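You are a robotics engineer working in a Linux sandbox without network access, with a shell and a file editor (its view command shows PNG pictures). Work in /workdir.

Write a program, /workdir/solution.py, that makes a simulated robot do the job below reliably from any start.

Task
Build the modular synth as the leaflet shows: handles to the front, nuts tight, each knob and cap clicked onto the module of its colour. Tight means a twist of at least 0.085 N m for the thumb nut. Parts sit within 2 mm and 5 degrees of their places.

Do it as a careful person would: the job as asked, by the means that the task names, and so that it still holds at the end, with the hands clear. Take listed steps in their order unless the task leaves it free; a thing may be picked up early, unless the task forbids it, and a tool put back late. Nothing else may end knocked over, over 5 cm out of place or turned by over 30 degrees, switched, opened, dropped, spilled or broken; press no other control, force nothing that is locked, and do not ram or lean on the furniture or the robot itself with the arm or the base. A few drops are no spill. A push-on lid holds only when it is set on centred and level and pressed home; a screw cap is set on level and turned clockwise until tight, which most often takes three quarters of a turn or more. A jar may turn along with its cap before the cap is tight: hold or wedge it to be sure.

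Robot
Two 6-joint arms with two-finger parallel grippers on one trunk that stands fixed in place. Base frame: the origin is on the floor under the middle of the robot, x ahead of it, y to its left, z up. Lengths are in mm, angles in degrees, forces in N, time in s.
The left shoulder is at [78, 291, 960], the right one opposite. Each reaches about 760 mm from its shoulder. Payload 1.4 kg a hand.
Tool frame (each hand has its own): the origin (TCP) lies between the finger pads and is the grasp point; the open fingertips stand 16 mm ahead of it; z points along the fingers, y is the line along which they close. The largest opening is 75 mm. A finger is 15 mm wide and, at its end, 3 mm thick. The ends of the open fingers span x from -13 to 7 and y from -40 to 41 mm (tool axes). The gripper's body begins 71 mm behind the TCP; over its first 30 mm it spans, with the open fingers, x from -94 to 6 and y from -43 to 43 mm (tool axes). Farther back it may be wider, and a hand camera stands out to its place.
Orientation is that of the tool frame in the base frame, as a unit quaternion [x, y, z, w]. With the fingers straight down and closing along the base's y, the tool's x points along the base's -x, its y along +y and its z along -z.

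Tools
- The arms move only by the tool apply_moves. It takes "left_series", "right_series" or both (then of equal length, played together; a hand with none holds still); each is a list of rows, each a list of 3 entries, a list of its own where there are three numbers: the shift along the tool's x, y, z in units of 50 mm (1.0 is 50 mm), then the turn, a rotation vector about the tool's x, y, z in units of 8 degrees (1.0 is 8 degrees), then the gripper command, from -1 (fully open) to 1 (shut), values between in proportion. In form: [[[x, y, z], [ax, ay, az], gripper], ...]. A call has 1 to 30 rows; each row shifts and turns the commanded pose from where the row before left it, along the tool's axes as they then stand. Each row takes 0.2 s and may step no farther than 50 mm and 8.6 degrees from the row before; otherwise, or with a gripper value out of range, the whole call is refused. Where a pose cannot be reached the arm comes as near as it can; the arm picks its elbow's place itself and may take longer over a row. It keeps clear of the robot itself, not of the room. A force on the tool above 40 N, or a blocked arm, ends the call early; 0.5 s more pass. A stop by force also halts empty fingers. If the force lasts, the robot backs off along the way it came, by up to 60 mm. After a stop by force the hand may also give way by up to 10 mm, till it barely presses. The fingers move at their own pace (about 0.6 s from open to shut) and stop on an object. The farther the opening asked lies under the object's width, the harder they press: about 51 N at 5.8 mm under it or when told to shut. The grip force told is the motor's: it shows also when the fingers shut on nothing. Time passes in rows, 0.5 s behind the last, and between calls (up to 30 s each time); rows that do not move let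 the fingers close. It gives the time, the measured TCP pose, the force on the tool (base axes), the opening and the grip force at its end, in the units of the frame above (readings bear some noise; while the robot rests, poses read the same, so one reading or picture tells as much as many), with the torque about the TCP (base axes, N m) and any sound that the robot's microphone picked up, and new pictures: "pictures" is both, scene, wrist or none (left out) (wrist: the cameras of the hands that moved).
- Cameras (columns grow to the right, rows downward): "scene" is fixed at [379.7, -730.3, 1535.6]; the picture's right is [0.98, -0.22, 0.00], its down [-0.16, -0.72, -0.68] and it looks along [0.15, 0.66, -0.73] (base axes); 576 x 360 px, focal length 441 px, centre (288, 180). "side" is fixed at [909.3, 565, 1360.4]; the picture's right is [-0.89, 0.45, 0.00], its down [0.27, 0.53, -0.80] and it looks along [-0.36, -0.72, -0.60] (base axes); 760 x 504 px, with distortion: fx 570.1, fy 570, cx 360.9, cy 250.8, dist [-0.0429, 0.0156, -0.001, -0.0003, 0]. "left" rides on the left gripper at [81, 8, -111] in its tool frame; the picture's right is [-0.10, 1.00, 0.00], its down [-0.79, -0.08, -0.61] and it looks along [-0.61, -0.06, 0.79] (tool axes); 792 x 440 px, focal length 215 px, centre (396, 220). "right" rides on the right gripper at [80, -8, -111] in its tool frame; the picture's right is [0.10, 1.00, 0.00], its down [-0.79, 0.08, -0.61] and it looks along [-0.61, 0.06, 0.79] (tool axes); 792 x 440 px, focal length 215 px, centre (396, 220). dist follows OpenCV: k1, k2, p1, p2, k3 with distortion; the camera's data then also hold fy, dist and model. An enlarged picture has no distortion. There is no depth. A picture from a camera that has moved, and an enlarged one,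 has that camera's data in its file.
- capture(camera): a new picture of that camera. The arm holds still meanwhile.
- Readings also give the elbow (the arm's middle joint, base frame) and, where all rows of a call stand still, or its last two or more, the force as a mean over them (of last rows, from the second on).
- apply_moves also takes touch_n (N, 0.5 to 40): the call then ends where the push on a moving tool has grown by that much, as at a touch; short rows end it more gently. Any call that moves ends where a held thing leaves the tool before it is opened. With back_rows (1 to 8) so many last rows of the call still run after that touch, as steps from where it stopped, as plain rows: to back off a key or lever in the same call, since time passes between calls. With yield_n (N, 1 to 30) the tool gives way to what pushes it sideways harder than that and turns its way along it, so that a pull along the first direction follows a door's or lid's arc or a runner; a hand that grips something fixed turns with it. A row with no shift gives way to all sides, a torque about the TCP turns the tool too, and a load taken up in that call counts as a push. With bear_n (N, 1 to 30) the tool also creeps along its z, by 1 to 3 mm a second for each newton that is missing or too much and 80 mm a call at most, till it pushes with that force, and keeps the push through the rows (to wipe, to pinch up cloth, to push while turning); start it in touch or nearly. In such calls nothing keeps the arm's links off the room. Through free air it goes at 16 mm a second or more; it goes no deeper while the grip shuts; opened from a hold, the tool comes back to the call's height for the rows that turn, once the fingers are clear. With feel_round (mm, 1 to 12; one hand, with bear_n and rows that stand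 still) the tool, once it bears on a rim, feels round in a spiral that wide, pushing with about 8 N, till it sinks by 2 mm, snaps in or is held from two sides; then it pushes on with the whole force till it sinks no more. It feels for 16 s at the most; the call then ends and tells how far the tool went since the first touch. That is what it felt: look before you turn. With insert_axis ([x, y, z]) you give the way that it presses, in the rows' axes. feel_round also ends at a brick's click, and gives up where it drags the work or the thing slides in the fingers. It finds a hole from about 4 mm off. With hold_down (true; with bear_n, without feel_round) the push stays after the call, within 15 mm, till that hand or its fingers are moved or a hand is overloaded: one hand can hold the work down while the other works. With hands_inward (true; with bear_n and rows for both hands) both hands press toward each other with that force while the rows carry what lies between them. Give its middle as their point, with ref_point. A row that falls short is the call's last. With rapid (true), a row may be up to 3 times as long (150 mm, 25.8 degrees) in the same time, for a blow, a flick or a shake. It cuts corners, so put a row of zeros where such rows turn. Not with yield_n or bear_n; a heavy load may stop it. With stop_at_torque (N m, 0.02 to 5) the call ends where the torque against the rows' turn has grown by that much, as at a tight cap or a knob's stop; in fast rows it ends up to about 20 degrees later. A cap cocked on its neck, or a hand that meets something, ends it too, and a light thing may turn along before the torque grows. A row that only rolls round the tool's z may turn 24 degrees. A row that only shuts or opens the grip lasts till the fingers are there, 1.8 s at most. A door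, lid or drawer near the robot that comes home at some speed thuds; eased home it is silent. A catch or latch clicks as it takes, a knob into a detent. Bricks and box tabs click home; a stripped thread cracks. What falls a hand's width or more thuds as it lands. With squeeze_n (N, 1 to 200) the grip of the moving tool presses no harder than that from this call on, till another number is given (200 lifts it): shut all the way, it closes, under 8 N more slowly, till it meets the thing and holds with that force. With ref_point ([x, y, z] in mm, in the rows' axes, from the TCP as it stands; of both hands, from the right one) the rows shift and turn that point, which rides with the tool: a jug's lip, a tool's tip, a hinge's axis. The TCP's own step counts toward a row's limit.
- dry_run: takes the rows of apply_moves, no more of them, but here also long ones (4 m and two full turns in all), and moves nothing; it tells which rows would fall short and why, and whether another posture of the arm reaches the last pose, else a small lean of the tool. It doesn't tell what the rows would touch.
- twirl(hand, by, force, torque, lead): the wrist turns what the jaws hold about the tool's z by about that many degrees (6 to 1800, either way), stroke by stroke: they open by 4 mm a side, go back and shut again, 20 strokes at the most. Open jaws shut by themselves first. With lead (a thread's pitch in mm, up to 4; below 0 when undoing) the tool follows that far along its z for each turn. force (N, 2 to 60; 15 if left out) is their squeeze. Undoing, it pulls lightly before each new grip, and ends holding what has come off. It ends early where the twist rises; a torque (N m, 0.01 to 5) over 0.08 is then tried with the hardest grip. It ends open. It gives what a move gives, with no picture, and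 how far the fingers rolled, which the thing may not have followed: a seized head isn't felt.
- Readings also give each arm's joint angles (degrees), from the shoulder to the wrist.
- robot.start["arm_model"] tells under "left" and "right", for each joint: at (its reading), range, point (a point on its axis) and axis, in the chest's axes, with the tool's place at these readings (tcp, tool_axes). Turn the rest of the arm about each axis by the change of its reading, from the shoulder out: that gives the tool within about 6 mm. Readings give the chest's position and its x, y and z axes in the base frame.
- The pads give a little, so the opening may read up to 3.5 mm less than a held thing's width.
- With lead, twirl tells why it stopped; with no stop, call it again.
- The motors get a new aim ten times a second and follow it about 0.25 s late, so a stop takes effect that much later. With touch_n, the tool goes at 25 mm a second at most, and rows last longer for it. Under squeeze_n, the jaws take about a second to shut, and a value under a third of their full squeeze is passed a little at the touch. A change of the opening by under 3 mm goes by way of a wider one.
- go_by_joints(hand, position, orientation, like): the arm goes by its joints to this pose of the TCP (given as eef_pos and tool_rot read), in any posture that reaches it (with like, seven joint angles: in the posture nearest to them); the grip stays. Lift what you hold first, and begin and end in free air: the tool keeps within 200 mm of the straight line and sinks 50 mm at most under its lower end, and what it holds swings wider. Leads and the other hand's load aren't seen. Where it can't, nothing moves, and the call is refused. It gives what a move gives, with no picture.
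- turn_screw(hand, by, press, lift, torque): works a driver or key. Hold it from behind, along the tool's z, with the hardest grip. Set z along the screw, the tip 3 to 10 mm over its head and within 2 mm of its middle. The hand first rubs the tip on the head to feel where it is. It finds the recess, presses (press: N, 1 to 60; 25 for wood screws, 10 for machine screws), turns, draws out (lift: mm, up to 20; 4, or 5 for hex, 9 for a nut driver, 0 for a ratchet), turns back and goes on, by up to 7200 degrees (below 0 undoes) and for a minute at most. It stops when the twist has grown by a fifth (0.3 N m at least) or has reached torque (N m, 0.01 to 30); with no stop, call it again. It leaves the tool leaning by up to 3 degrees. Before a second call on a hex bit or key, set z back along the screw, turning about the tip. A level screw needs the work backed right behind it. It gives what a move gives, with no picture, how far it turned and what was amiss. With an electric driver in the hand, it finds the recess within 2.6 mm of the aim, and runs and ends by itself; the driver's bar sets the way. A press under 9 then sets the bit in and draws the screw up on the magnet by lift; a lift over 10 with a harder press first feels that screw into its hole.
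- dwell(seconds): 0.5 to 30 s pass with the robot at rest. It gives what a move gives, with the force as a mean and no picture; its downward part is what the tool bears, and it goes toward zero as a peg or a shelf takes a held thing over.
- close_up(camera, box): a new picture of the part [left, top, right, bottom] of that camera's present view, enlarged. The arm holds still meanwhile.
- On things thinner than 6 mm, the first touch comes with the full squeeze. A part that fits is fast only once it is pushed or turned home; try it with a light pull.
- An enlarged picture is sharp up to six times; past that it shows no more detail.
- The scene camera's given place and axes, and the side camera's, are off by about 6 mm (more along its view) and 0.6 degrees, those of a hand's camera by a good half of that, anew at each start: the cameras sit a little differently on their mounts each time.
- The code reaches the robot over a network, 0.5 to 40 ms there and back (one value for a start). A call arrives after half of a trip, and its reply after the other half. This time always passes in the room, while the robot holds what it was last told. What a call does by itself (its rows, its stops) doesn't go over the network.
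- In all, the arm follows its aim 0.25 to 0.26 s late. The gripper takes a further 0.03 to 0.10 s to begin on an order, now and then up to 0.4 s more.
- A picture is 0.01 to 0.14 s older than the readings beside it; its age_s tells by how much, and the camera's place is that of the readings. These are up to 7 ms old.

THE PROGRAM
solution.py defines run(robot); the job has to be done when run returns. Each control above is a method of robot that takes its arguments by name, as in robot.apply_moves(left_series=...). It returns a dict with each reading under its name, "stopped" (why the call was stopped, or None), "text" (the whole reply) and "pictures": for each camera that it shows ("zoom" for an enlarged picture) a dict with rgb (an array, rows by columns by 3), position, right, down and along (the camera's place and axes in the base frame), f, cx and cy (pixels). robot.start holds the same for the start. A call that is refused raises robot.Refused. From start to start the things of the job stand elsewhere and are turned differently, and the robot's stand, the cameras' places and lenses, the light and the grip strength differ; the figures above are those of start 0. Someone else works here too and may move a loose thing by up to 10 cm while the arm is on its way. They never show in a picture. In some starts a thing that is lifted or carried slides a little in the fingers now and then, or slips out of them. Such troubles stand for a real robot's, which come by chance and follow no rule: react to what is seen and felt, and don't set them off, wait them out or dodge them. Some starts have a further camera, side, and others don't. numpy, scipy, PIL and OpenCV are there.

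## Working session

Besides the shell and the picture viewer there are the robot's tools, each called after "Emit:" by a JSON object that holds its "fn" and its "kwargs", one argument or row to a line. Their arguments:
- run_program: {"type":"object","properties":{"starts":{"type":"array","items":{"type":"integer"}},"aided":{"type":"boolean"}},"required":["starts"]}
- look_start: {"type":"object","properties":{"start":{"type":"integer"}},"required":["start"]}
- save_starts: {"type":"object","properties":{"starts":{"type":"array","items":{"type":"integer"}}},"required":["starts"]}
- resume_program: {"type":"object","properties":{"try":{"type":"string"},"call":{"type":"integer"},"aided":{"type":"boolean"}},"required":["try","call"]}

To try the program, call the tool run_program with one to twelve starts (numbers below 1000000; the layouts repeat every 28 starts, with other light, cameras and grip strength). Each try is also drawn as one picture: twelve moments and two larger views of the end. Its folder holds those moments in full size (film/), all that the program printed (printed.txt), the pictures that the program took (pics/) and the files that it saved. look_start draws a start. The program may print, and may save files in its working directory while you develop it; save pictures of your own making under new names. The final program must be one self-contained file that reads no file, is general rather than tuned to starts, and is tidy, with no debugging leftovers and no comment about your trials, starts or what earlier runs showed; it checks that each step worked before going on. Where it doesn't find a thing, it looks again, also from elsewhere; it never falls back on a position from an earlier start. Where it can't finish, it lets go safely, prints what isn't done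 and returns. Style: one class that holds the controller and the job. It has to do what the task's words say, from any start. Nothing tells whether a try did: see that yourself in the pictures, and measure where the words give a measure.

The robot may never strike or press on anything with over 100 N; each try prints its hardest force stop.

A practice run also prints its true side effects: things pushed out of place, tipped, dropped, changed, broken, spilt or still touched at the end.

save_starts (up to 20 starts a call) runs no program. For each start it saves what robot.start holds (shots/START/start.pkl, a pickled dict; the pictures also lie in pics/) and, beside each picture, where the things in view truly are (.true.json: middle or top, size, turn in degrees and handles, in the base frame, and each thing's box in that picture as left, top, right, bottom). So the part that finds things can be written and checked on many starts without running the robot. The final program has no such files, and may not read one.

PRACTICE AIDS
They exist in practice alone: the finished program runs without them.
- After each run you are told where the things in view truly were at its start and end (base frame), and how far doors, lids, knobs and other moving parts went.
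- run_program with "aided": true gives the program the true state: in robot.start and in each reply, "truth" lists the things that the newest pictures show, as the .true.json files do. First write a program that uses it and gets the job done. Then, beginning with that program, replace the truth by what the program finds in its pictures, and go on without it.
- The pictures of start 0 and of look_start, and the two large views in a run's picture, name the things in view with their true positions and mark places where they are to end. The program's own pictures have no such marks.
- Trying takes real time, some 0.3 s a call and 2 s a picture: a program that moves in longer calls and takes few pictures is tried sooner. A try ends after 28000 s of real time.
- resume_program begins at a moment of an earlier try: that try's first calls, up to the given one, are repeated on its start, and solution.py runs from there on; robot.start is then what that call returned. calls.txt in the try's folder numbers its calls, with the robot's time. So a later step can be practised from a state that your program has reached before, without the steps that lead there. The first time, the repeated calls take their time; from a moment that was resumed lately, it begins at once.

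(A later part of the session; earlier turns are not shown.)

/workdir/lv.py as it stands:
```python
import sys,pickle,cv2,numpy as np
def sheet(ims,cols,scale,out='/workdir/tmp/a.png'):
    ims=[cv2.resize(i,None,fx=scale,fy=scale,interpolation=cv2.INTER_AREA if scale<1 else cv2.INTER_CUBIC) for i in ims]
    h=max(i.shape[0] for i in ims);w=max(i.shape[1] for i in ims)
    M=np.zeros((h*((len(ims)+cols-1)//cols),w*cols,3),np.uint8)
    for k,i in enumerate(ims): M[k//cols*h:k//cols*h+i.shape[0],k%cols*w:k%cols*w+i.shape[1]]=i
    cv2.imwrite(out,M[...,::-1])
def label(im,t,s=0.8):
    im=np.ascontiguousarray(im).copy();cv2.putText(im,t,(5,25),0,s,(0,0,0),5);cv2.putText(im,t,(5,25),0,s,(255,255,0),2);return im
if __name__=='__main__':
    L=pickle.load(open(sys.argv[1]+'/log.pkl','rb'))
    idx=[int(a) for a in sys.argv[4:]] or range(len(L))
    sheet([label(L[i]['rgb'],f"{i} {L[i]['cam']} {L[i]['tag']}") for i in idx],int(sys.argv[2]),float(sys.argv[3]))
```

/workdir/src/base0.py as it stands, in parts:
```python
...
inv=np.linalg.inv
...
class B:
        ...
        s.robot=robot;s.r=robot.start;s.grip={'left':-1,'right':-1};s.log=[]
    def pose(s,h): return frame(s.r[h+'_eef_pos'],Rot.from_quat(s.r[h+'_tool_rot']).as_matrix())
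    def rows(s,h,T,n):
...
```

View /workdir/tmp/a.png

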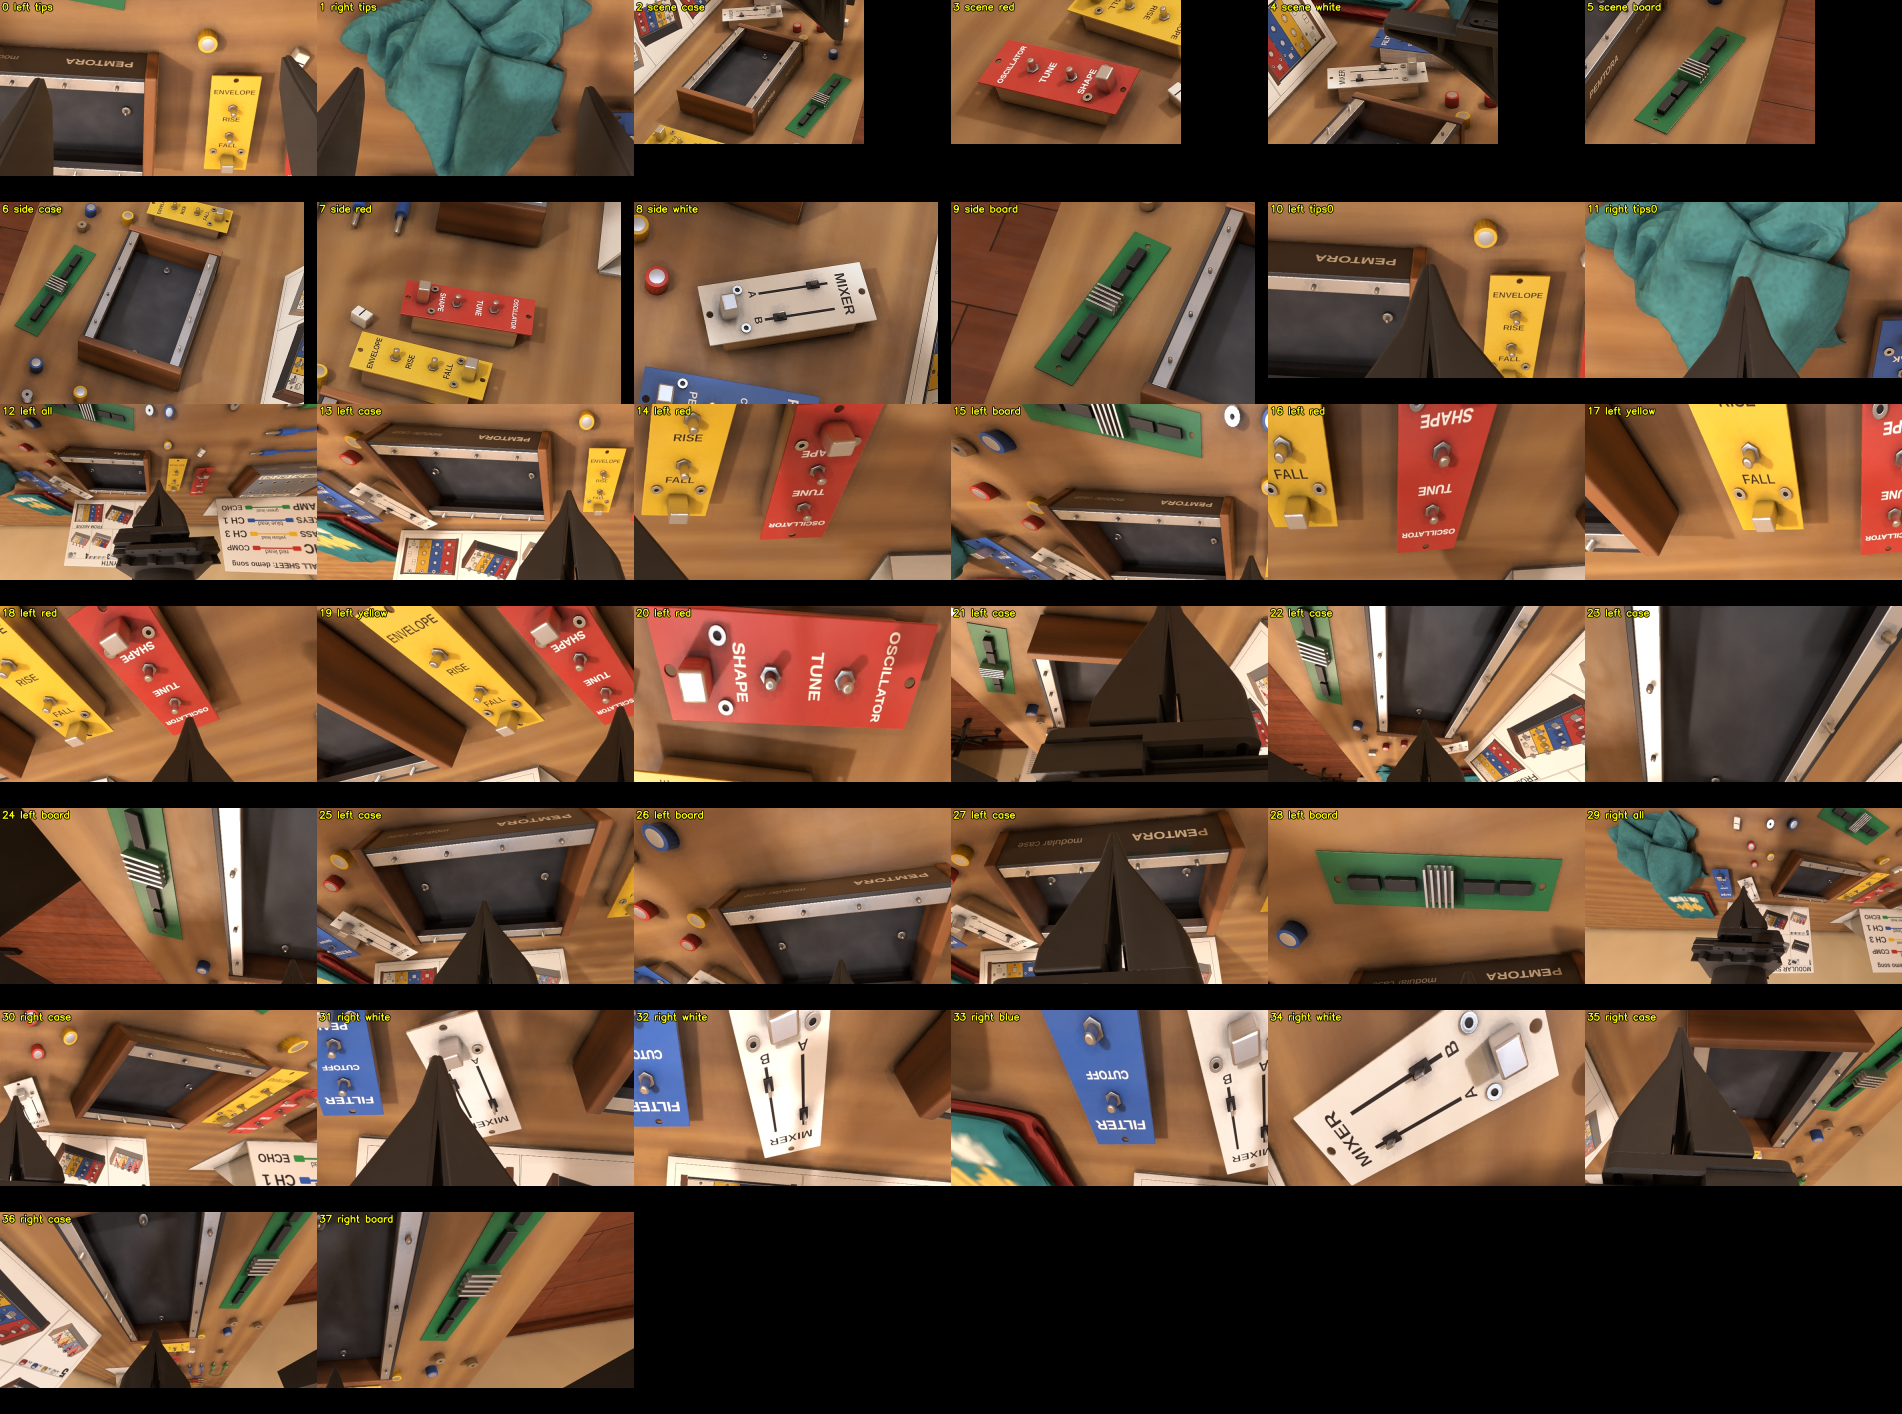

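```bash
cd /workdir; python3 lv.py runs/004_start2 2 1.2 6 25 28 34 3 20
```

```text
(no output)
```

View /workdir/tmp/a.png

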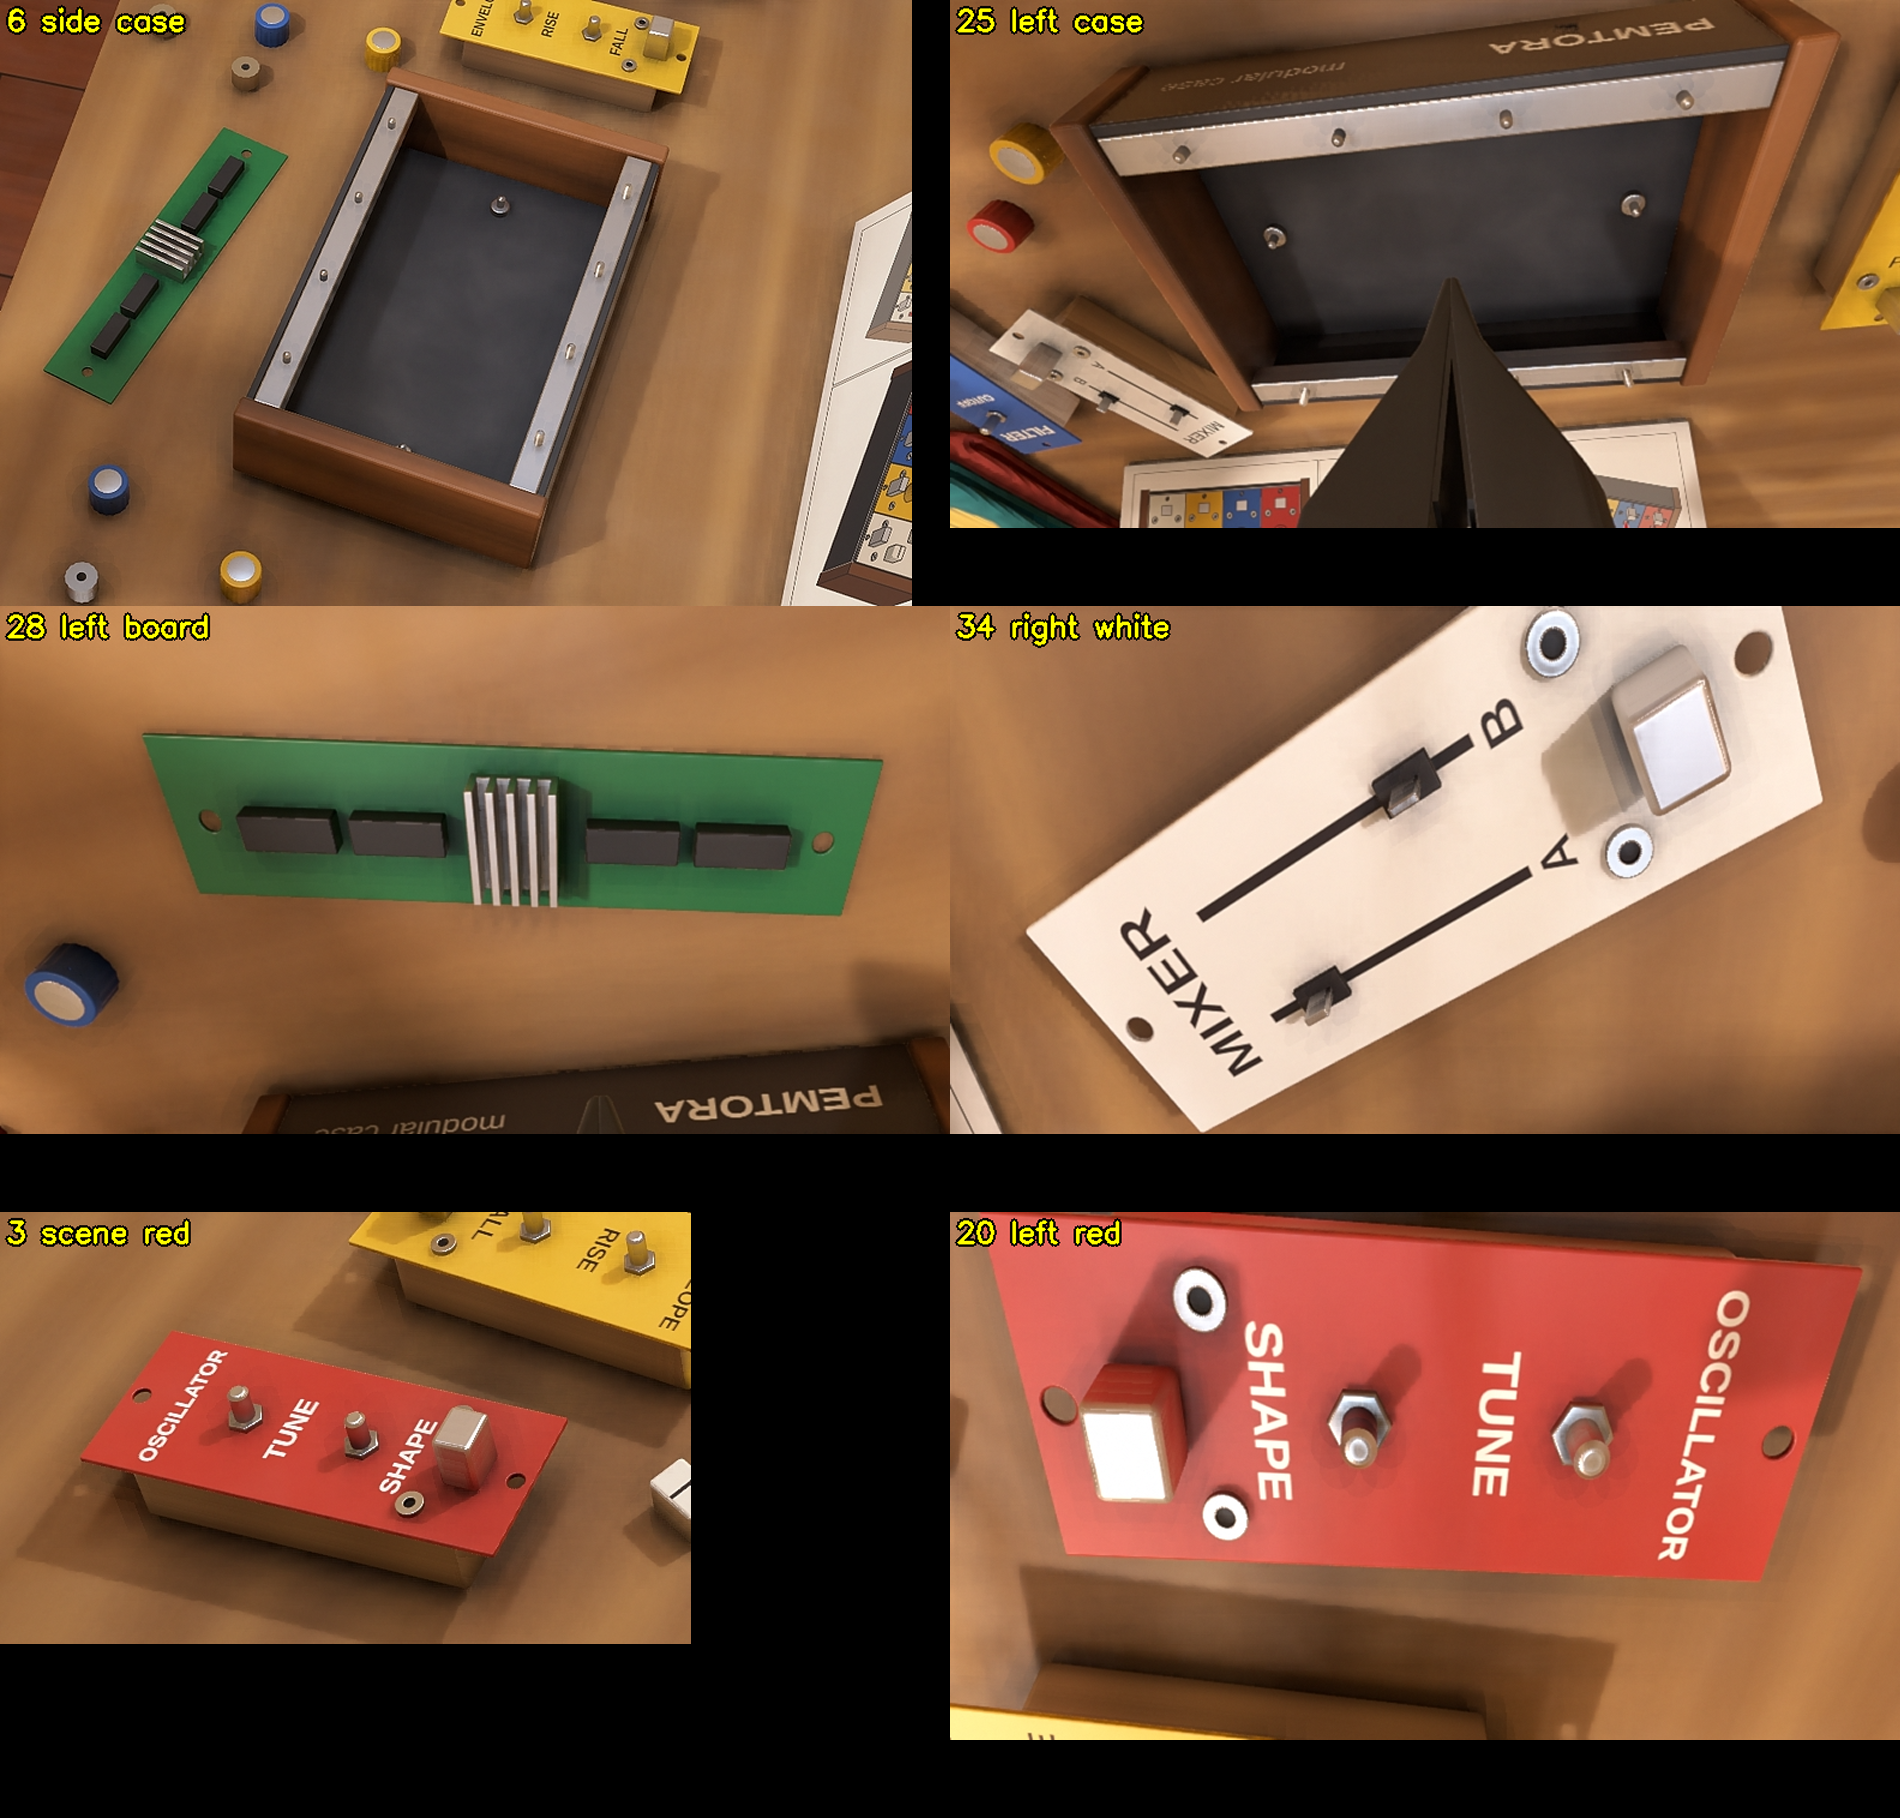

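```bash
cd /workdir; cat > tmp/r.py <<'E'
import pickle,numpy as np,cv2,sys
sys.path.insert(0,'/workdir')
from lv import *
np.set_printoptions(precision=1,suppress=True,linewidth=200)
L=pickle.load(open('runs/004_start2/log.pkl','rb'))
def K(p): return np.array([[p['f'],0,p['cx']],[0,p['f'],p['cy']],[0,0,1]])
def back(i,cell,pts,z,R=None,t=None,org=(0,0),yaw=0):
    p=L[i];uv=(np.array(pts,float)-[950*(cell%2),606*(cell//2)])/1.2
    d=np.c_[uv,np.ones(len(uv))]@np.linalg.inv(K(p)).T
    if R is None: R=np.array([p['right'],p['down'],p['along']]).T;t=p['position']
    d=d@R.T;P=t+d*((z-t[2])/d[:,2])[:,None]
    a=np.radians(yaw);return (P[:,:2]-org)@np.array([[np.cos(a),-np.sin(a)],[np.sin(a),np.cos(a)]])
def pnp(i,cell,pts,P):
    uv=(np.array(pts,float)-[950*(cell%2),606*(cell//2)])/1.2
    ok,r,t=cv2.solvePnP(np.array(P,float),uv,K(L[i]),None,flags=cv2.SOLVEPNP_SQPNP)
    r,t=cv2.solvePnPRefineLM(np.array(P,float),uv,K(L[i]),None,r,t)
    print('err',np.abs(cv2.projectPoints(np.array(P,float),r,t,K(L[i]),None)[0][:,0]-uv).max())
    R=cv2.Rodrigues(r)[0].T;return dict(R=R,t=-R@t[:,0])
o=dict(org=(475,42),yaw=-7)
print('rails',back(6,0,[(395,87),(419,94),(627,157),(651,164),(254,400),(280,408),(510,485),(538,493),(246,397),(545,495)],795,**o).tolist())
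print('pins',back(6,0,[(391,126),(358,201),(323,278),(287,360),(625,196),(597,275),(568,357),(538,444)],795,**o).tolist())
print('cheek',back(6,0,[(392,68),(668,149),(234,412),(545,514)],800,**o).tolist(),back(6,0,[(500,207)],748,**o))
c=pnp(25,1,[(1097,139),(1781,62),(1685,360),(1249,384)],[(-68,-102.5,55),(-68,102.5,55),(55,102.5,55),(55,-102.5,55)])
print(c['t'],back(25,1,[(1122,177),(1773,108),(1177,154),(1338,134),(1506,116),(1683,97),(1090,125),(1683,374),(1306,391),(1624,372)],55,**c).tolist(),back(25,1,[(1275,238),(1633,205)],8,**c).tolist(),back(25,1,[(1275,334),(1657,313)],3,**c).tolist())
c=pnp(28,2,[(143,735),(883,761),(843,914),(201,891)],[(-20,-90,1.6),(-20,90,1.6),(20,90,1.6),(20,-90,1.6)])
print('board',c['t'],back(28,2,[(210,820),(824,842),(471,773),(555,777),(245,807),(334,810),(357,811),(444,813)],1.6,**c).tolist(),back(28,2,[(464,790),(557,796),(557,906),(474,904)],14,**c).tolist())
c=pnp(3,4,[(174,1331),(567,1416),(493,1553),(81,1459)],[(66,-25,27),(-66,-25,27),(-66,25,27),(66,25,27)])
print('red',c['t'],back(3,4,[(142,1394),(516,1480),(409,1504),(245,1419),(361,1446)],27,**c).tolist(),back(3,4,[(150,1514),(467,1587)],0,**c).tolist(),back(3,4,[(449,1406),(490,1412),(474,1444),(433,1434)],47,**c).tolist())
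c=pnp(20,5,[(1862,1269),(1760,1580),(1067,1553),(1059,1405)],[(66,25,27),(66,-25,27),(-66,-25,27),(-60,0,27)])
print('red',c['t'],back(20,5,[(1777,1442),(1059,1405),(1199,1298),(1225,1515),(1360,1420),(1582,1432)],27,**c).tolist(),back(20,5,[(1081,1405),(1165,1408),(1175,1504),(1097,1502)],47,**c).tolist())
E
python3 tmp/r.py
```

```text
rails [[-65.82027589196214, 99.58207768083162], [-52.9244738377624, 99.60401785220422], [56.57167415479351, 98.34013988361363], [68.85157547774787, 98.36458564796528], [-65.78197823088482, -103.21400503689276], [-53.146211490805705, -102.90727836069743], [56.7866133805425, -103.3401998047575], [69.60826380012173, -102.71562226663362], [-69.78770296591892, -103.03557855304955], [72.80362087117395, -102.55996771456306]]
pins [[-59.44456010770211, 74.35476386971331], [-59.24056485911616, 23.214461259301906], [-59.54077892993133, -26.798752411167097], [-59.29209549620623, -77.06918872423583], [62.05674126679226, 74.10011465528407], [62.04637411376341, 22.76410164951588], [62.06364568614154, -27.69757095562245], [62.40512633456131, -78.22453820034912]]
cheek [[-70.27897653278723, 106.91891624336927], [74.51871875415797, 106.5261593739557], [-70.91262423469527, -115.51796572502111], [75.69768170336427, -114.75892540909545]] [[ 1.1 81.5]]
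err 0.5811394928986999
[-127.6   21.4  213.2] [[-54.76010949089077, -102.01562277633339], [-55.41467437697574, 104.47711376980047], [-60.46694972673721, -79.29069321111704], [-61.353984009987244, -25.38766347658045], [-61.36356584929497, 26.684914672226704], [-61.38321371831512, 77.86970591203769], [-72.26580830811696, -101.9276225373534], [64.82497366359983, 103.58060341342168], [62.43709137367604, -76.33022565778222], [61.09625513935994, 76.59772475952843]] [[4.043756088422882, -83.01032521134273], [3.0057215650909797, 82.52631245815952]] [[71.58734715189506, -109.71383760060644], [74.80473972530383, 106.14741137891866]]
err 1.7810605455001678
board [-91.3  24.6 207.4] [[-0.07353298226188087, -80.67152371170374], [0.0007321750705102659, 80.329450618267], [-13.8337602866726, -10.769710203654704], [-13.590802475071214, 10.112566720099933], [-3.700340009483625, -70.30333748056638], [-3.7361855727017286, -47.24123438940461], [-3.689009063101821, -41.29675027993591], [-3.9579543845949274, -18.74347062172709]] [[-14.677092398478138, -10.686423912321288], [-14.062329495752223, 11.385060905674488], [13.680139235688543, 10.938038695224325], [13.949373578015098, -11.11110233372002]]
err 0.22145067232213478
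red [-347.9  391.6  623.1] [[61.96481814834789, -0.7846374086248034], [-61.33865073637236, 0.2096218822608762], [-35.024603731063166, 15.634687173020836], [26.928343877362238, -0.06477756598536644], [-11.51849503255005, 0.3480158089309384]] [[53.052284479390494, 21.237347714403427], [-51.14436175655328, 21.05901220267549]] [[-40.62835183667573, -5.833303552945324], [-53.14643193758445, -6.793277519391438], [-53.80983353562738, 4.818064546399171], [-40.7919744398522, 4.497847513360625]]
err 2.6338982520678655
red [ -2.4  64.  193.8] [[61.25998362965025, 0.11995050628306814], [-60.24500652971556, 0.19614444982714474], [-34.790562423142894, 16.21206508434411], [-35.40180463377011, -16.723298825313933], [-10.568384051850874, 0.2439274558076221], [27.22256389470463, 0.13366298518223374]] [[-50.12391662852193, 8.001333588837753], [-38.02442891274428, 8.172577510289607], [-39.07974433472522, -5.657885198490163], [-51.260966099083085, -5.898936772044294]]
```

```bash
cd /workdir; cat > src/a_head.py <<'E'
"""Builds the modular synth: power board, four modules, thumb nuts, knobs and slider caps.

The arms' readings are too rough for the fits, so each grasp and each fit is steered by the
hand camera, which measures the part and its place by matching their outlines to a model.
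Lengths are in mm and angles in degrees; a pose is a 4 x 4 matrix.
"""
from collections import namedtuple
from itertools import product
from types import SimpleNamespace as Record

import cv2
import numpy as np
from numpy.linalg import inv, norm
from scipy.spatial import ConvexHull
from scipy.spatial.transform import Rotation

# ---------------------------------------------------------------- poses

UP = np.array([0.0, 0.0, 1.0])


def rot(vector):
    return Rotation.from_rotvec(vector, degrees=True).as_matrix()


def turn_of(pose):
    return Rotation.from_matrix(pose[..., :3, :3]).as_rotvec(degrees=True)


def frame(place=(0, 0, 0), axes=np.eye(3)):
    pose = np.eye(4)
    pose[:3, :3], pose[:3, 3] = axes, place
    return pose


def level(x=0.0, y=0.0, z=0.0, yaw=0.0):
    return frame((x, y, z), rot((0, 0, yaw)))


def yaw_of(pose):
    return np.degrees(np.arctan2(pose[1, 0] - pose[0, 1], pose[0, 0] + pose[1, 1]))


def tilt_of(pose):
    return np.degrees(np.arccos(np.clip(pose[2, 2], -1, 1)))


def wrap(angle, period=360):
    return (angle + period / 2) % period - period / 2


def carry(pose, points):
    return np.asarray(points, float) @ pose[:3, :3].T + pose[:3, 3]


def nudged(pose, step):
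    """The pose shifted by step[:3] and turned about its own origin by step[3:], in outer axes."""
    return frame(pose[:3, 3] + step[:3], rot(step[3:]) @ pose[:3, :3])


def gap(goal, pose):
    """The step that nudges pose to goal."""
    return np.r_[goal[:3, 3] - pose[:3, 3], turn_of(goal[:3, :3] @ pose[:3, :3].T)]


E
cat > src/b_shapes.py <<'E'
# ---------------------------------------------------------------- shapes

# A thing is a list of convex solids. The paint says how a solid's outline shows in a picture;
# a solid without paint only hides what is behind it, and a hole is cut out of its paint.
Solid = namedtuple("Solid", "corners paint hole", defaults=(None, False))


def prism(outline, z0, z1, paint=None, hole=False):
    return Solid(np.array([(x, y, z) for x, y in outline for z in (z0, z1)], float), paint, hole)


def box(x0, x1, y0, y1, z0, z1, paint=None):
    return prism(list(product((x0, x1), (y0, y1))), z0, z1, paint)


def ring(x, y, radius, sides=32):
    angles = np.arange(sides) * 2 * np.pi / sides
    return np.c_[x + radius * np.cos(angles), y + radius * np.sin(angles)]


def drum(x, y, radius, z0, z1, paint=None, hole=False):
    return prism(ring(x, y, radius, 32 if radius > 4 else 16), z0, z1, paint, hole)


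def lathed(x, y, profile, paint=None, sides=32):
    return Solid(np.vstack([np.c_[ring(x, y, r, sides), np.full(sides, z)] for r, z in profile]), paint)


def rounded_box(x0, x1, y0, y1, z0, z1, radius, paint=None):
    ends = np.sort([[x0, x1], [y0, y1], [z0, z1]])
    core = np.array(list(product(*(ends + [radius, -radius]))))
    ways = np.array([way for way in product((-1, 0, 1), repeat=3) if any(way)])
    return Solid((core[:, None] + radius * ways / norm(ways, axis=1)[:, None]).reshape(-1, 3), paint)


def moved(solids, pose):
    return [solid._replace(corners=carry(pose, solid.corners)) for solid in solids]


def shape_of(solids, spacing=1.2):
    """Points along all edges of the solids, each with its edge's way and its two faces' normals."""
    rows, bodies = [], []
    for index, solid in enumerate(solids):
        hull = ConvexHull(solid.corners)
        if not solid.hole and hull.volume > 0.1 * hull.area:
            middle = solid.corners.mean(0)
            bodies.append((np.unique(hull.equations.round(5), axis=0), middle,
                           norm(solid.corners - middle, axis=1).max()))
        if solid.paint is None:
            continue
        normals = hull.equations[:, :3] * ([-1, -1, 1] if solid.hole else 1)
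        for face, corner in product(range(len(normals)), range(3)):
            other = hull.neighbors[face, corner]
            if other > face and normals[face] @ normals[other] < 0.9999:
                a, b = solid.corners[np.delete(hull.simplices[face], corner)]
                count = max(1, round(norm(b - a) / spacing))
                rows += [np.r_[a + (b - a) * (k + 0.5) / count, (b - a) / count,
                               normals[face], normals[other], index] for k in range(count)]
    rows = np.reshape(rows, (-1, 13))
    owner = rows[:, 12].astype(int)
    return Record(solids=solids, bodies=bodies, points=rows[:, :3], steps=rows[:, 3:6],
                  faces=rows[:, 6:12].reshape(-1, 2, 3), owner=owner,
                  paints=np.array([str(solid.paint) for solid in solids])[owner])


def hidden(shape, eye, points, margin=0.0):
    """Which points a shape hides from the eye, all in the shape's frame."""
    rays = eye - points
    lengths = norm(rays, axis=1)
    rays = rays / lengths[:, None]
    result = np.zeros(len(points), bool)
    for planes, middle, radius in shape.bodies:
        offsets = middle - points
        aside = (offsets ** 2).sum(1) - (offsets * rays).sum(1) ** 2
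        near = np.flatnonzero(~result & (aside < (radius + abs(margin)) ** 2))
        if len(near):
            heights = points[near] @ planes[:, :3].T + planes[:, 3] - margin
            slopes = rays[near] @ planes[:, :3].T + 1e-12
            enter = np.where(slopes < 0, -heights / slopes, 0.0).max(1)
            leave = np.where(slopes > 0, -heights / slopes, np.inf).min(1)
            result[near] = np.minimum(leave, lengths[near]) > np.maximum(enter, 0) + 0.05
    return result


E
cat > src/d_vision.py <<'E'
# ---------------------------------------------------------------- outlines in pictures

def pixels(view, points):
    """Where points of the camera's frame show, as column and row of the picture's array."""
    return points[..., :2] / np.maximum(points[..., 2:], 1.0) * view.f + view.centre


def sample(image, places):
    places = places.astype(np.float32)
    return cv2.remap(image, places[..., 0], places[..., 1], cv2.INTER_LINEAR, borderMode=cv2.BORDER_REPLICATE)


def likeness(rgb, paint):
    """A measure that is higher on the paint than on what is usually next to it."""
    r, g, b = np.moveaxis(np.log(rgb + 12.0), -1, 0)
    if paint == "red":
        return 1.3 * r - 1.8 * g + 0.5 * b
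    if paint == "blue":
        return b - r
    if paint == "yellow":
        return 1.3 * g - b
    if paint == "green":
        return g - r
    if paint == "white":
        return b
    return (r + g + b) / (-3 if paint == "dark" else 3)


def outline(view, shape, pose, blockers=(), border=3):
    """The visible points of a shape's outline at a pose in the camera's frame, with inward normals."""
    eye = inv(pose)[:3, 3]
    facing = np.einsum("nij,nj->ni", shape.faces, eye - shape.points)
    index = np.flatnonzero(facing[:, 0] * facing[:, 1] < 0)
    points = carry(pose, shape.points[index])
    places = pixels(view, points)
    size = np.array(view.rgb.shape[1::-1])
    index = index[(points[:, 2] > 20) & (places > border).all(1) & (places < size - 1 - border).all(1)]
    index = index[~hidden(shape, eye, shape.points[index], -0.05)]
    for other, other_pose, margin in (*view.blockers, *blockers):
        back = inv(other_pose)
        index = index[~hidden(other, back[:3, 3], carry(back @ pose, shape.points[index]), margin)]
    points = shape.points[index]
    places = pixels(view, carry(pose, points))
    ways = (pixels(view, carry(pose, points + 0.01 * shape.steps[index])) - places) / 0.01
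    lengths = norm(ways, axis=1) + 1e-9
    normals = ways[:, ::-1] * [1, -1] / lengths[:, None]
    inward = pixels(view, carry(pose, points - 0.01 * shape.faces[index].sum(1))) - places
    normals *= np.where((normals * inward).sum(1) < 0, -1, 1)[:, None]
    return Record(points=points, places=places, normals=normals, weights=np.minimum(lengths / 4, 1.5),
                  paints=shape.paints[index], owner=shape.owner[index])


def edge_strengths(image, line, reach):
    """For each outline point, how much each offset along its normal looks like its edge."""
    offsets = np.arange(-reach - 2, reach + 3)
    places = line.places[:, None] + offsets[:, None] * line.normals[:, None]
    along = (line.normals[:, ::-1] * [1, -1])[:, None]
    colours = sum(sample(image, places + k * along) for k in (-1.2, 0, 1.2)) / 3
    steps = norm(colours[:, 3:-1] - colours[:, 1:-3], axis=2)
    strength = steps / (steps + 6 + 0.12 * colours[:, 2:-2].mean(2))
    for paint in set(line.paints) - {"any"}:
        chosen = line.paints == paint
        measure = likeness(colours[chosen], paint)
        full = 0.25 if paint in ("red", "blue", "yellow", "green") else 0.08
        strength[chosen] *= np.clip((measure[:, 4:] - measure[:, :-4]) / full, 0, 1)
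    return steps, strength


def edge_candidates(image, line, reach):
    """The offsets, to a fraction of a pixel, and the scores of the edges near each outline point."""
    steps, strength = edge_strengths(image, line, reach + 1)
    before, here, after = steps[:, :-2], steps[:, 1:-1], steps[:, 2:]
    fraction = np.clip((after - before) / (2 * np.maximum(2 * here - before - after, 1e-6)), -0.5, 0.5)
    scores = np.where((here >= before) & (here > after), strength[:, 1:-1], 0.0)
    return np.arange(-reach, reach + 1) + fraction, np.where(scores > 0.25, scores, 0.0)


def misses(view, line, pose):
    """How far the pose has taken each outline point along its normal, and that by each nudge."""
    arms = line.points @ pose[:3, :3].T
    points = arms + pose[:3, 3]
    depth = points[:, 2:]
    push = view.f / depth * np.c_[line.normals, -(line.normals * points[:, :2] / depth).sum(1)]
    gone = ((pixels(view, points) - line.places) * line.normals).sum(1)
    return gone, np.c_[push, np.radians(np.cross(arms, push))]


def refine(views, shape, pose, guess, trust, blockers=(), widths=(8, 4, 2, 1)):
    """Pulls a pose onto the edges in views from one camera place; trust weighs the gap from guess."""
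    fit = Record(pose=pose, share=0.0, seen=0.0, spread=np.full(6, np.inf), trust=trust, marks=[])
    for width in widths:
        lines = [(view, outline(view, shape, fit.pose, blockers)) for view in views]
        found = [(view, line, *edge_candidates(view.smooth, line, int(2.5 * width) + 1))
                 for view, line in lines if len(line.points)]
        if not found:
            return fit
        for sigma in width * np.array([1.0, 0.8, 0.65]):
            fit.trust, pull, fit.marks = trust.copy(), trust @ gap(guess, fit.pose), []
            for view, line, offsets, scores in found:
                gone, slopes = misses(view, line, fit.pose)
                apart = offsets - gone[:, None]
                votes = scores ** 2 * np.exp(-0.5 * (apart / (1.5 * sigma)) ** 2)
                best = np.arange(len(gone)), votes.argmax(1)
                weights = votes[best] * line.weights / (2 * max(sigma, 1.0))
                fit.trust += slopes.T @ (slopes * weights[:, None])
                pull += slopes.T @ (weights * apart[best])
                fit.marks.append((view, line, offsets[best], (scores[best] > 0) & (abs(apart[best]) < 1.3)))
            fit.pose = nudged(fit.pose, np.linalg.solve(fit.trust, pull))
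    fit.seen = sum(line.weights[hit].sum() for _, line, _, hit in fit.marks)
    fit.share = fit.seen / (3 + sum(line.weights.sum() for _, line, _, _ in fit.marks))
    fit.spread = np.sqrt(np.diag(inv(fit.trust)))
    return fit


def likely_shifts(view, shape, pose, reach, blockers=(), count=3):
    """The best slides of the outline over a shrunken picture, up to reach mm, as (score, pose, pixel size)."""
    line = outline(view, shape, pose, blockers)
    if len(line.points) < 8:
        return []
    middle = carry(pose, line.points).mean(0)
    span = reach * view.f / middle[2]
    shrink = float(np.clip(min(span / 12, np.ptp(line.places, axis=0).max() / 24), 1, 4))
    small = cv2.GaussianBlur(cv2.resize(view.smooth, None, fx=1 / shrink, fy=1 / shrink,
                                        interpolation=cv2.INTER_AREA), (0, 0), 0.8)
    steps = np.arange(-int(span / shrink) - 1, int(span / shrink) + 2)
    shifts = np.stack(np.meshgrid(steps, steps), -1).reshape(-1, 2)
    total = np.cumsum(line.weights)
    chosen = np.unique(np.searchsorted(total, np.linspace(0, total[-1], 160, endpoint=False)))
    scores = np.zeros(len(shifts))
    for paint in set(line.paints[chosen]):
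        index = chosen[line.paints[chosen] == paint]
        measure = likeness(small, paint)
        places = ((line.places[index] + 0.5) / shrink - 0.5)[:, None] + shifts
        rise = sample(measure, places + line.normals[index, None]) - sample(measure, places - line.normals[index, None])
        rise = abs(rise) if paint == "any" else np.maximum(rise, 0)
        scores += (rise / (rise + 0.15)).sum(0) / len(chosen)
    grid = scores.reshape(len(steps), -1)
    peaks = np.flatnonzero((grid >= cv2.dilate(grid, np.ones((5, 5)))).ravel())
    return [(scores[k], nudged(pose, np.r_[shifts[k] * shrink * middle[2] / view.f, 0, 0, 0, 0]), shrink)
            for k in peaks[np.argsort(-scores[peaks])[:count]]]


def trust_of(axes, shifts, turns):
    """The weight of a guess that may be off by so much along and about the given axes."""
    trust = np.zeros((6, 6))
    trust[:3, :3] = axes / np.square(shifts) @ axes.T
    trust[3:, 3:] = axes / np.square(turns) @ axes.T
    return trust


def locate(views, shape, guess, trust, reach, yaws=(0,), blockers=(), tries=3):
    """The best fit of a shape within reach mm of a guess; the first view is the widest."""
    starts = [start for yaw in yaws for start in likely_shifts(views[0], shape, guess @ level(yaw=yaw), reach, blockers)]
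    starts = sorted(starts, key=lambda start: -start[0])[:tries]
    fits = [refine(views[:1], shape, pose, guess, trust, blockers, (3 * size + 2, 1.5 * size + 1, 2, 1.3))
            for score, pose, size in starts if score > 0.7 * starts[0][0]]
    best = max(fits, key=lambda fit: fit.share * np.sqrt(fit.seen)).pose if fits else guess
    return refine(views, shape, best, guess, trust, blockers, (3, 1.5, 1))


E
cat > src/c_models.py <<'E'
# ---------------------------------------------------------------- the kit
RAIL_TOP=55
SLOT_Y = dict(red=76.2, blue=25.4, yellow=-25.4, white=-76.2)
def case_solids():
    solids = []
    for s in (-1, 1):
        solids += [box(s * 55, s * 67.7, -102, 102, RAIL_TOP, RAIL_TOP + 0.02, "light"),
                   box(s * 55, s * 67.7, -102, 102, RAIL_TOP - 8, RAIL_TOP),
                   box(s * 67.7, s * 71, -102, 102, 0, RAIL_TOP),
                   rounded_box(-74, 74, s * 102.3, s * 114.3, 0, 61, 2, "any"),
                   drum(0, s * 80.5, 4.5, 8, 8.02, "light")]
        solids += [drum(s * 61, y, 2, RAIL_TOP, RAIL_TOP + (10 if s > 0 else 6), "any") for y in SLOT_Y.values()]
    return solids
def board_solids():
    solids = [box(-20, 20, -90, 90, 0, 1.6, "green"), box(-14, 14, -11, 11, 1.6, 13.6)]
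    for s in (-1, 1):
        solids += [drum(0, s * 80.5, 2.9, 0, 1.6, "green", hole=True)]
        solids += [box(-4, 4, s * y, s * (y + 23), 1.6, 9.6, "dark") for y in (18.5, 47)]
    solids += [box(-14,14,y-0.8,y+0.8,13.6,13.62,"light") for y in (-10.2,-5.1,0,5.1,10.2)]
    return solids
PT=27
def module_solids(colour):
    solids = [box(-66, 66, -25.2, 25.2, PT-2, PT, colour), box(-51, 51, -22, 22, 0, PT-2), box(-53,-40,-7,7,PT,47),box(-52,-41,-6,6,47,47.02,"any")]
    for s in (-1, 1):
        solids += [drum(s * 61, 0, 2.8, PT-2, PT, colour, hole=True), drum(-36, s * 16.5, 4.1, PT, PT+1.5, "any"), drum(-36, s * 16.5, 1.8, PT+1.5, PT+1.52, "dark")]
    if colour == "white":
        for x,y in ((28,11),(-10,-11)):
            solids += [box(-18, 36, y-1, y+1, PT, PT+.02, "dark"), box(x-4.5,x+4.5,y-3,y+3,PT,PT+2,"dark"), box(x-2.5,x+2.5,y-1,y+1,PT+2,PT+11,"dark")]
    else:
        for x in (26.5, -12):
            solids += [drum(x, 0, 3, PT+2, PT+13, "any")]
    return solids
E
cat > dev.py <<'E'
import pickle,sys,glob
sys.path.insert(0,'/workdir')
from lv import sheet,label
for f in sorted(glob.glob('/workdir/src/[a-e]_*.py')): exec(compile(open(f).read(),f,'exec'))
np.set_printoptions(precision=2,suppress=True,linewidth=200)
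def mkview(p,blockers=()):
    return Record(rgb=p['rgb'],smooth=cv2.GaussianBlur(p['rgb'].astype(np.float32),(0,0),0.7),f=p['f'],centre=np.array([p['cx'],p['cy']])-0.5,blockers=list(blockers),
       read=frame(p['position'],Rotation.from_matrix(np.array([p['right'],p['down'],p['along']]).T).as_matrix()))
def draw(view,fit,im=None,k=1):
    if im is None: im=cv2.resize(view.rgb,None,fx=k,fy=k,interpolation=cv2.INTER_CUBIC)
    for v,line,off,hit in fit.marks:
        if v is not view: continue
        P=(pixels(view,carry(fit.pose,line.points))+.5)*k-.5
        for p,h in zip(P,hit): cv2.circle(im,tuple(int(round(a*16)) for a in p),12,(0,255,0) if h else (255,0,255),-1,cv2.LINE_AA,4)
    return im
def bundle(items,prior):
    """items: (shape, fit); solves per-solid bounds. prior(i)->sigma(6)"""
    S=max((s.solids for s,_ in items),key=len);n=len(S)*6
    H=np.diag(1/np.concatenate([np.broadcast_to(prior(i),6) for i in range(len(S))]).astype(float)**2);g=np.zeros(n)
    for i,s in enumerate(S):
        for a in range(3):
            if np.ptp(s.corners[:,a])<0.1:
                v=np.zeros(n);v[i*6+2*a]=1;v[i*6+2*a+1]=-1;H+=1e6*np.outer(v,v)
    for shape,fit in items:
        Js=[];rs=[];Ps=[]
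        for view,line,off,hit in fit.marks:
            gone,sl=misses(view,line,fit.pose);r=off-gone
            w=np.sqrt(line.weights*hit)
            d=sl[:,:3]@fit.pose[:3,:3];J=np.zeros((len(r),n))
            for i,s in enumerate(shape.solids):
                m=line.owner==i;lo=s.corners.min(0);hi=s.corners.max(0);u=(line.points[m]-lo)/(hi-lo)
                J[m,i*6:i*6+6:2]=d[m]*(1-u);J[m,i*6+1:i*6+6:2]=d[m]*u
            Js.append(J*w[:,None]);rs.append(r*w);Ps.append(sl*w[:,None])
        J=np.vstack(Js);r=np.concatenate(rs);P=np.vstack(Ps)
        A=inv(P.T@P+getattr(fit,'hold',1e-4)*np.eye(6));JP=J.T@P
        H+=J.T@J-JP@A@JP.T;g+=J.T@r-JP@A@(P.T@r)
    return np.linalg.solve(H,g).reshape(-1,6),np.sqrt(np.diag(inv(H))).reshape(-1,6)
def adjust(S,d):
    out=[]
    for s,e in zip(S,d):
        lo=s.corners.min(0);hi=s.corners.max(0);u=(s.corners-lo)/(hi-lo)
        out.append(s._replace(corners=s.corners+e[0::2]*(1-u)+e[1::2]*u))
    return out
def loose(fit,w):
    marks=[]
    for view,line,_,_ in fit.marks:
        off,sc=edge_candidates(view.smooth,line,int(2*w)+1);gone,_=misses(view,line,fit.pose)
        v=sc**2*np.exp(-.5*((off-gone[:,None])/w)**2);b=np.arange(len(gone)),v.argmax(1)
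        marks.append((view,line,off[b],v[b]))
    return Record(pose=fit.pose,marks=marks)
def report(S,sd):
    for i,s in enumerate(S):
        if s.paint: print(i,s.paint,'hole' if s.hole else '',np.c_[s.corners.min(0),s.corners.max(0)].ravel(),'sd',sd[i].round(1))
FING=shape_of([Solid(np.array([(x,y,z) for x,yy,z in ((4,3,17),(-4,3,17),(7,8,0),(-14,8,0),(7,36,-71),(-94,43,-71),(7,43,-100),(-94,43,-100)) for y in (-yy,yy)],float)),box(-80,-5,-36,36,-250,-100)])
def rd(r,h): return frame(r[h+'_eef_pos'],Rotation.from_quat(r[h+'_tool_rot']).as_matrix())
E
cat > tmp/g1.py <<'E'
exec(open('dev.py').read())
import time
L=pickle.load(open('runs/004_start2/log.pkl','rb'))
def V(i):
    p=L[i];v=mkview(p)
    if p['cam'] in('left','right'): v.blockers=[(FING,inv(v.read)@rd(p['r'],p['cam']),3)]
    return v
jobs=dict(case=(case_solids(),level(475,42,740,-7),[2,6,13,15,22,23,25,26,30,36]),board=(board_solids(),level(326,52,740,-16),[2,5,6,9,24,28,36,37]),
 red=(module_solids('red'),level(535,327,740,2),[3,7,14,16,18,20]),white=(module_solids('white'),level(537,-162,740,24),[4,8,25,31,32,34]))
ims=[];out={}
for name,(S,W,idx) in jobs.items():
    t=time.time();sh=shape_of(S);print(name,len(sh.points),time.time()-t)
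    for i in idx:
        v=V(i);g=inv(v.read)@W;t=time.time()
        fit=locate([v],sh,g,trust_of(np.eye(3),[20]*3,[5]*3),25,yaws=(-3,0,3))
        C=W@inv(fit.pose)
        print(i,L[i]['cam'],'%.2f %.0f'%(fit.share,fit.seen),gap(C,v.read),fit.spread,'%.2f'%(time.time()-t))
        ims.append(label(draw(v,fit),str(i)));out[name,i]=fit.pose
pickle.dump(out,open('tmp/poses.pkl','wb'))
sheet([ims[k] for k in (1,2,6,8,15,23,18,29)],2,1)
E
python3 tmp/g1.py
```

```text
case 7176 0.15938687324523926
2 scene 0.75 371 [ 6.68  1.94 26.64  0.34  1.68 -0.09] [0.32 0.14 1.53 0.14 0.14 0.13] 0.34
6 side 0.85 584 [ 7.23 34.23 27.54 -2.42  0.39  0.28] [0.18 0.12 0.84 0.12 0.18 0.1 ] 0.39
13 left 0.82 562 [ 3.43 -6.44 -3.52 -1.91 -2.03  0.98] [0.23 0.1  0.32 0.09 0.12 0.06] 0.39
15 left 0.81 448 [ 2.54 -6.99 -3.05 -1.77 -2.17  1.06] [0.27 0.16 0.36 0.11 0.14 0.07] 0.30
22 left 0.81 409 [-3.17 -7.72 -3.82 -1.82  0.2   0.85] [0.17 0.16 0.22 0.15 0.16 0.2 ] 0.27
23 left 0.80 398 [-3.96 -2.58 -4.24 -1.78 -0.25  0.96] [0.16 0.25 0.33 0.12 0.14 0.18] 0.22
25 left 0.59 440 [ 9.34  1.01  8.77 -1.76  2.41  1.09] [0.13 0.1  0.22 0.11 0.14 0.06] 0.33
26 left 0.68 373 [ 2.35 -1.57  2.65 -4.39  0.09  0.22] [0.11 0.25 0.18 0.18 0.16 0.09] 0.26
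30 right 0.73 500 [-2.92  8.12  7.3   0.95 -0.74 -2.21] [0.34 0.1  0.37 0.11 0.08 0.05] 0.35
36 right 0.80 437 [-7.48  4.84 -0.07  1.05 -0.3  -1.62] [0.15 0.14 0.15 0.11 0.13 0.18] 0.19
board 1860 0.042995452880859375
2 scene 0.92 267 [-3.6   4.88 -4.34 -0.49 -0.38 -0.62] [0.28 0.39 5.45 0.6  0.45 0.48] 0.18
5 scene 0.91 440 [-0.32  4.92 -5.92 -0.58 -0.18 -0.7 ] [0.13 0.18 2.57 0.28 0.21 0.22] 0.21
6 side 0.96 370 [-0.56 -9.91 -4.56  0.44  0.42 -0.5 ] [0.11 0.15 4.02 0.52 0.46 0.32] 0.21
9 side 0.94 603 [ 1.48 -9.49 -2.96  0.36  0.5  -0.46] [0.05 0.07 1.92 0.25 0.21 0.15] 0.24
24 left 0.77 432 [-6.35  3.83 -9.96 -4.27 -1.35  1.46] [0.51 0.36 0.63 0.22 0.21 0.35] 0.19
28 left 0.93 770 [-0.12 -5.79 -9.52 -2.67 -1.87  0.63] [0.04 0.08 0.15 0.24 0.09 0.05] 0.25
36 right 0.96 389 [-6.17  1.39 -0.69  0.94 -0.03 -2.01] [0.6  0.44 0.77 0.31 0.27 0.42] 0.19
37 right 0.94 506 [-6.16  1.57 -0.71  0.91 -0.04 -1.97] [0.41 0.29 0.52 0.2  0.18 0.29] 0.17
red 1464 0.02546095848083496
3 scene 0.89 315 [15.77 29.82 15.93 -1.67  2.22 -0.92] [0.68 0.4  1.89 0.29 0.25 0.1 ] 0.10
7 side 0.84 267 [ 17.   -41.2  -43.11   2.8    0.34   0.85] [0.49 0.4  2.01 0.21 0.48 0.12] 0.11
14 left 0.84 320 [  5.59 -15.18   1.46  -1.77  -0.87   2.13] [0.49 0.08 0.82 0.11 0.17 0.24] 0.13
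16 left 0.65 244 [-5.7  -1.05 -5.68 -2.14 -4.6   0.67] [0.21 0.18 0.32 0.13 0.16 0.34] 0.11
18 left 0.81 280 [ 3.92  0.18 -5.79 -2.49 -1.67  1.02] [0.16 0.14 0.43 0.24 0.18 0.19] 0.12
20 left 0.77 494 [-10.04  -7.15  -7.76  -1.05  -2.86   2.07] [0.04 0.06 0.11 0.16 0.11 0.07] 0.17
white 1728 0.034766197204589844
4 scene 0.85 282 [-16.04  16.11 -35.39  -2.12  -0.5    0.25] [0.31 0.3  2.64 0.23 0.64 0.12] 0.12
8 side 0.84 516 [ 37.55 -25.71  -4.63   1.51   2.17   1.03] [0.26 0.17 1.17 0.25 0.31 0.08] 0.15
25 left 0.85 233 [  1.7    1.05 -19.08  -4.07  -1.51   0.74] [0.91 0.18 1.28 0.41 0.6  0.35] 0.14
31 right 0.96 194 [-1.08 10.94  5.89  0.03 -0.16 -1.97] [0.25 0.61 0.75 0.69 0.3  0.25] 0.10
32 right 0.83 490 [-2.21  2.7   1.5   1.48 -0.79 -1.57] [0.11 0.1  0.18 0.11 0.09 0.16] 0.15
34 right 0.74 628 [-5.   -4.8  -4.31  2.06  0.14 -2.06] [0.04 0.06 0.13 0.15 0.09 0.06] 0.27
```

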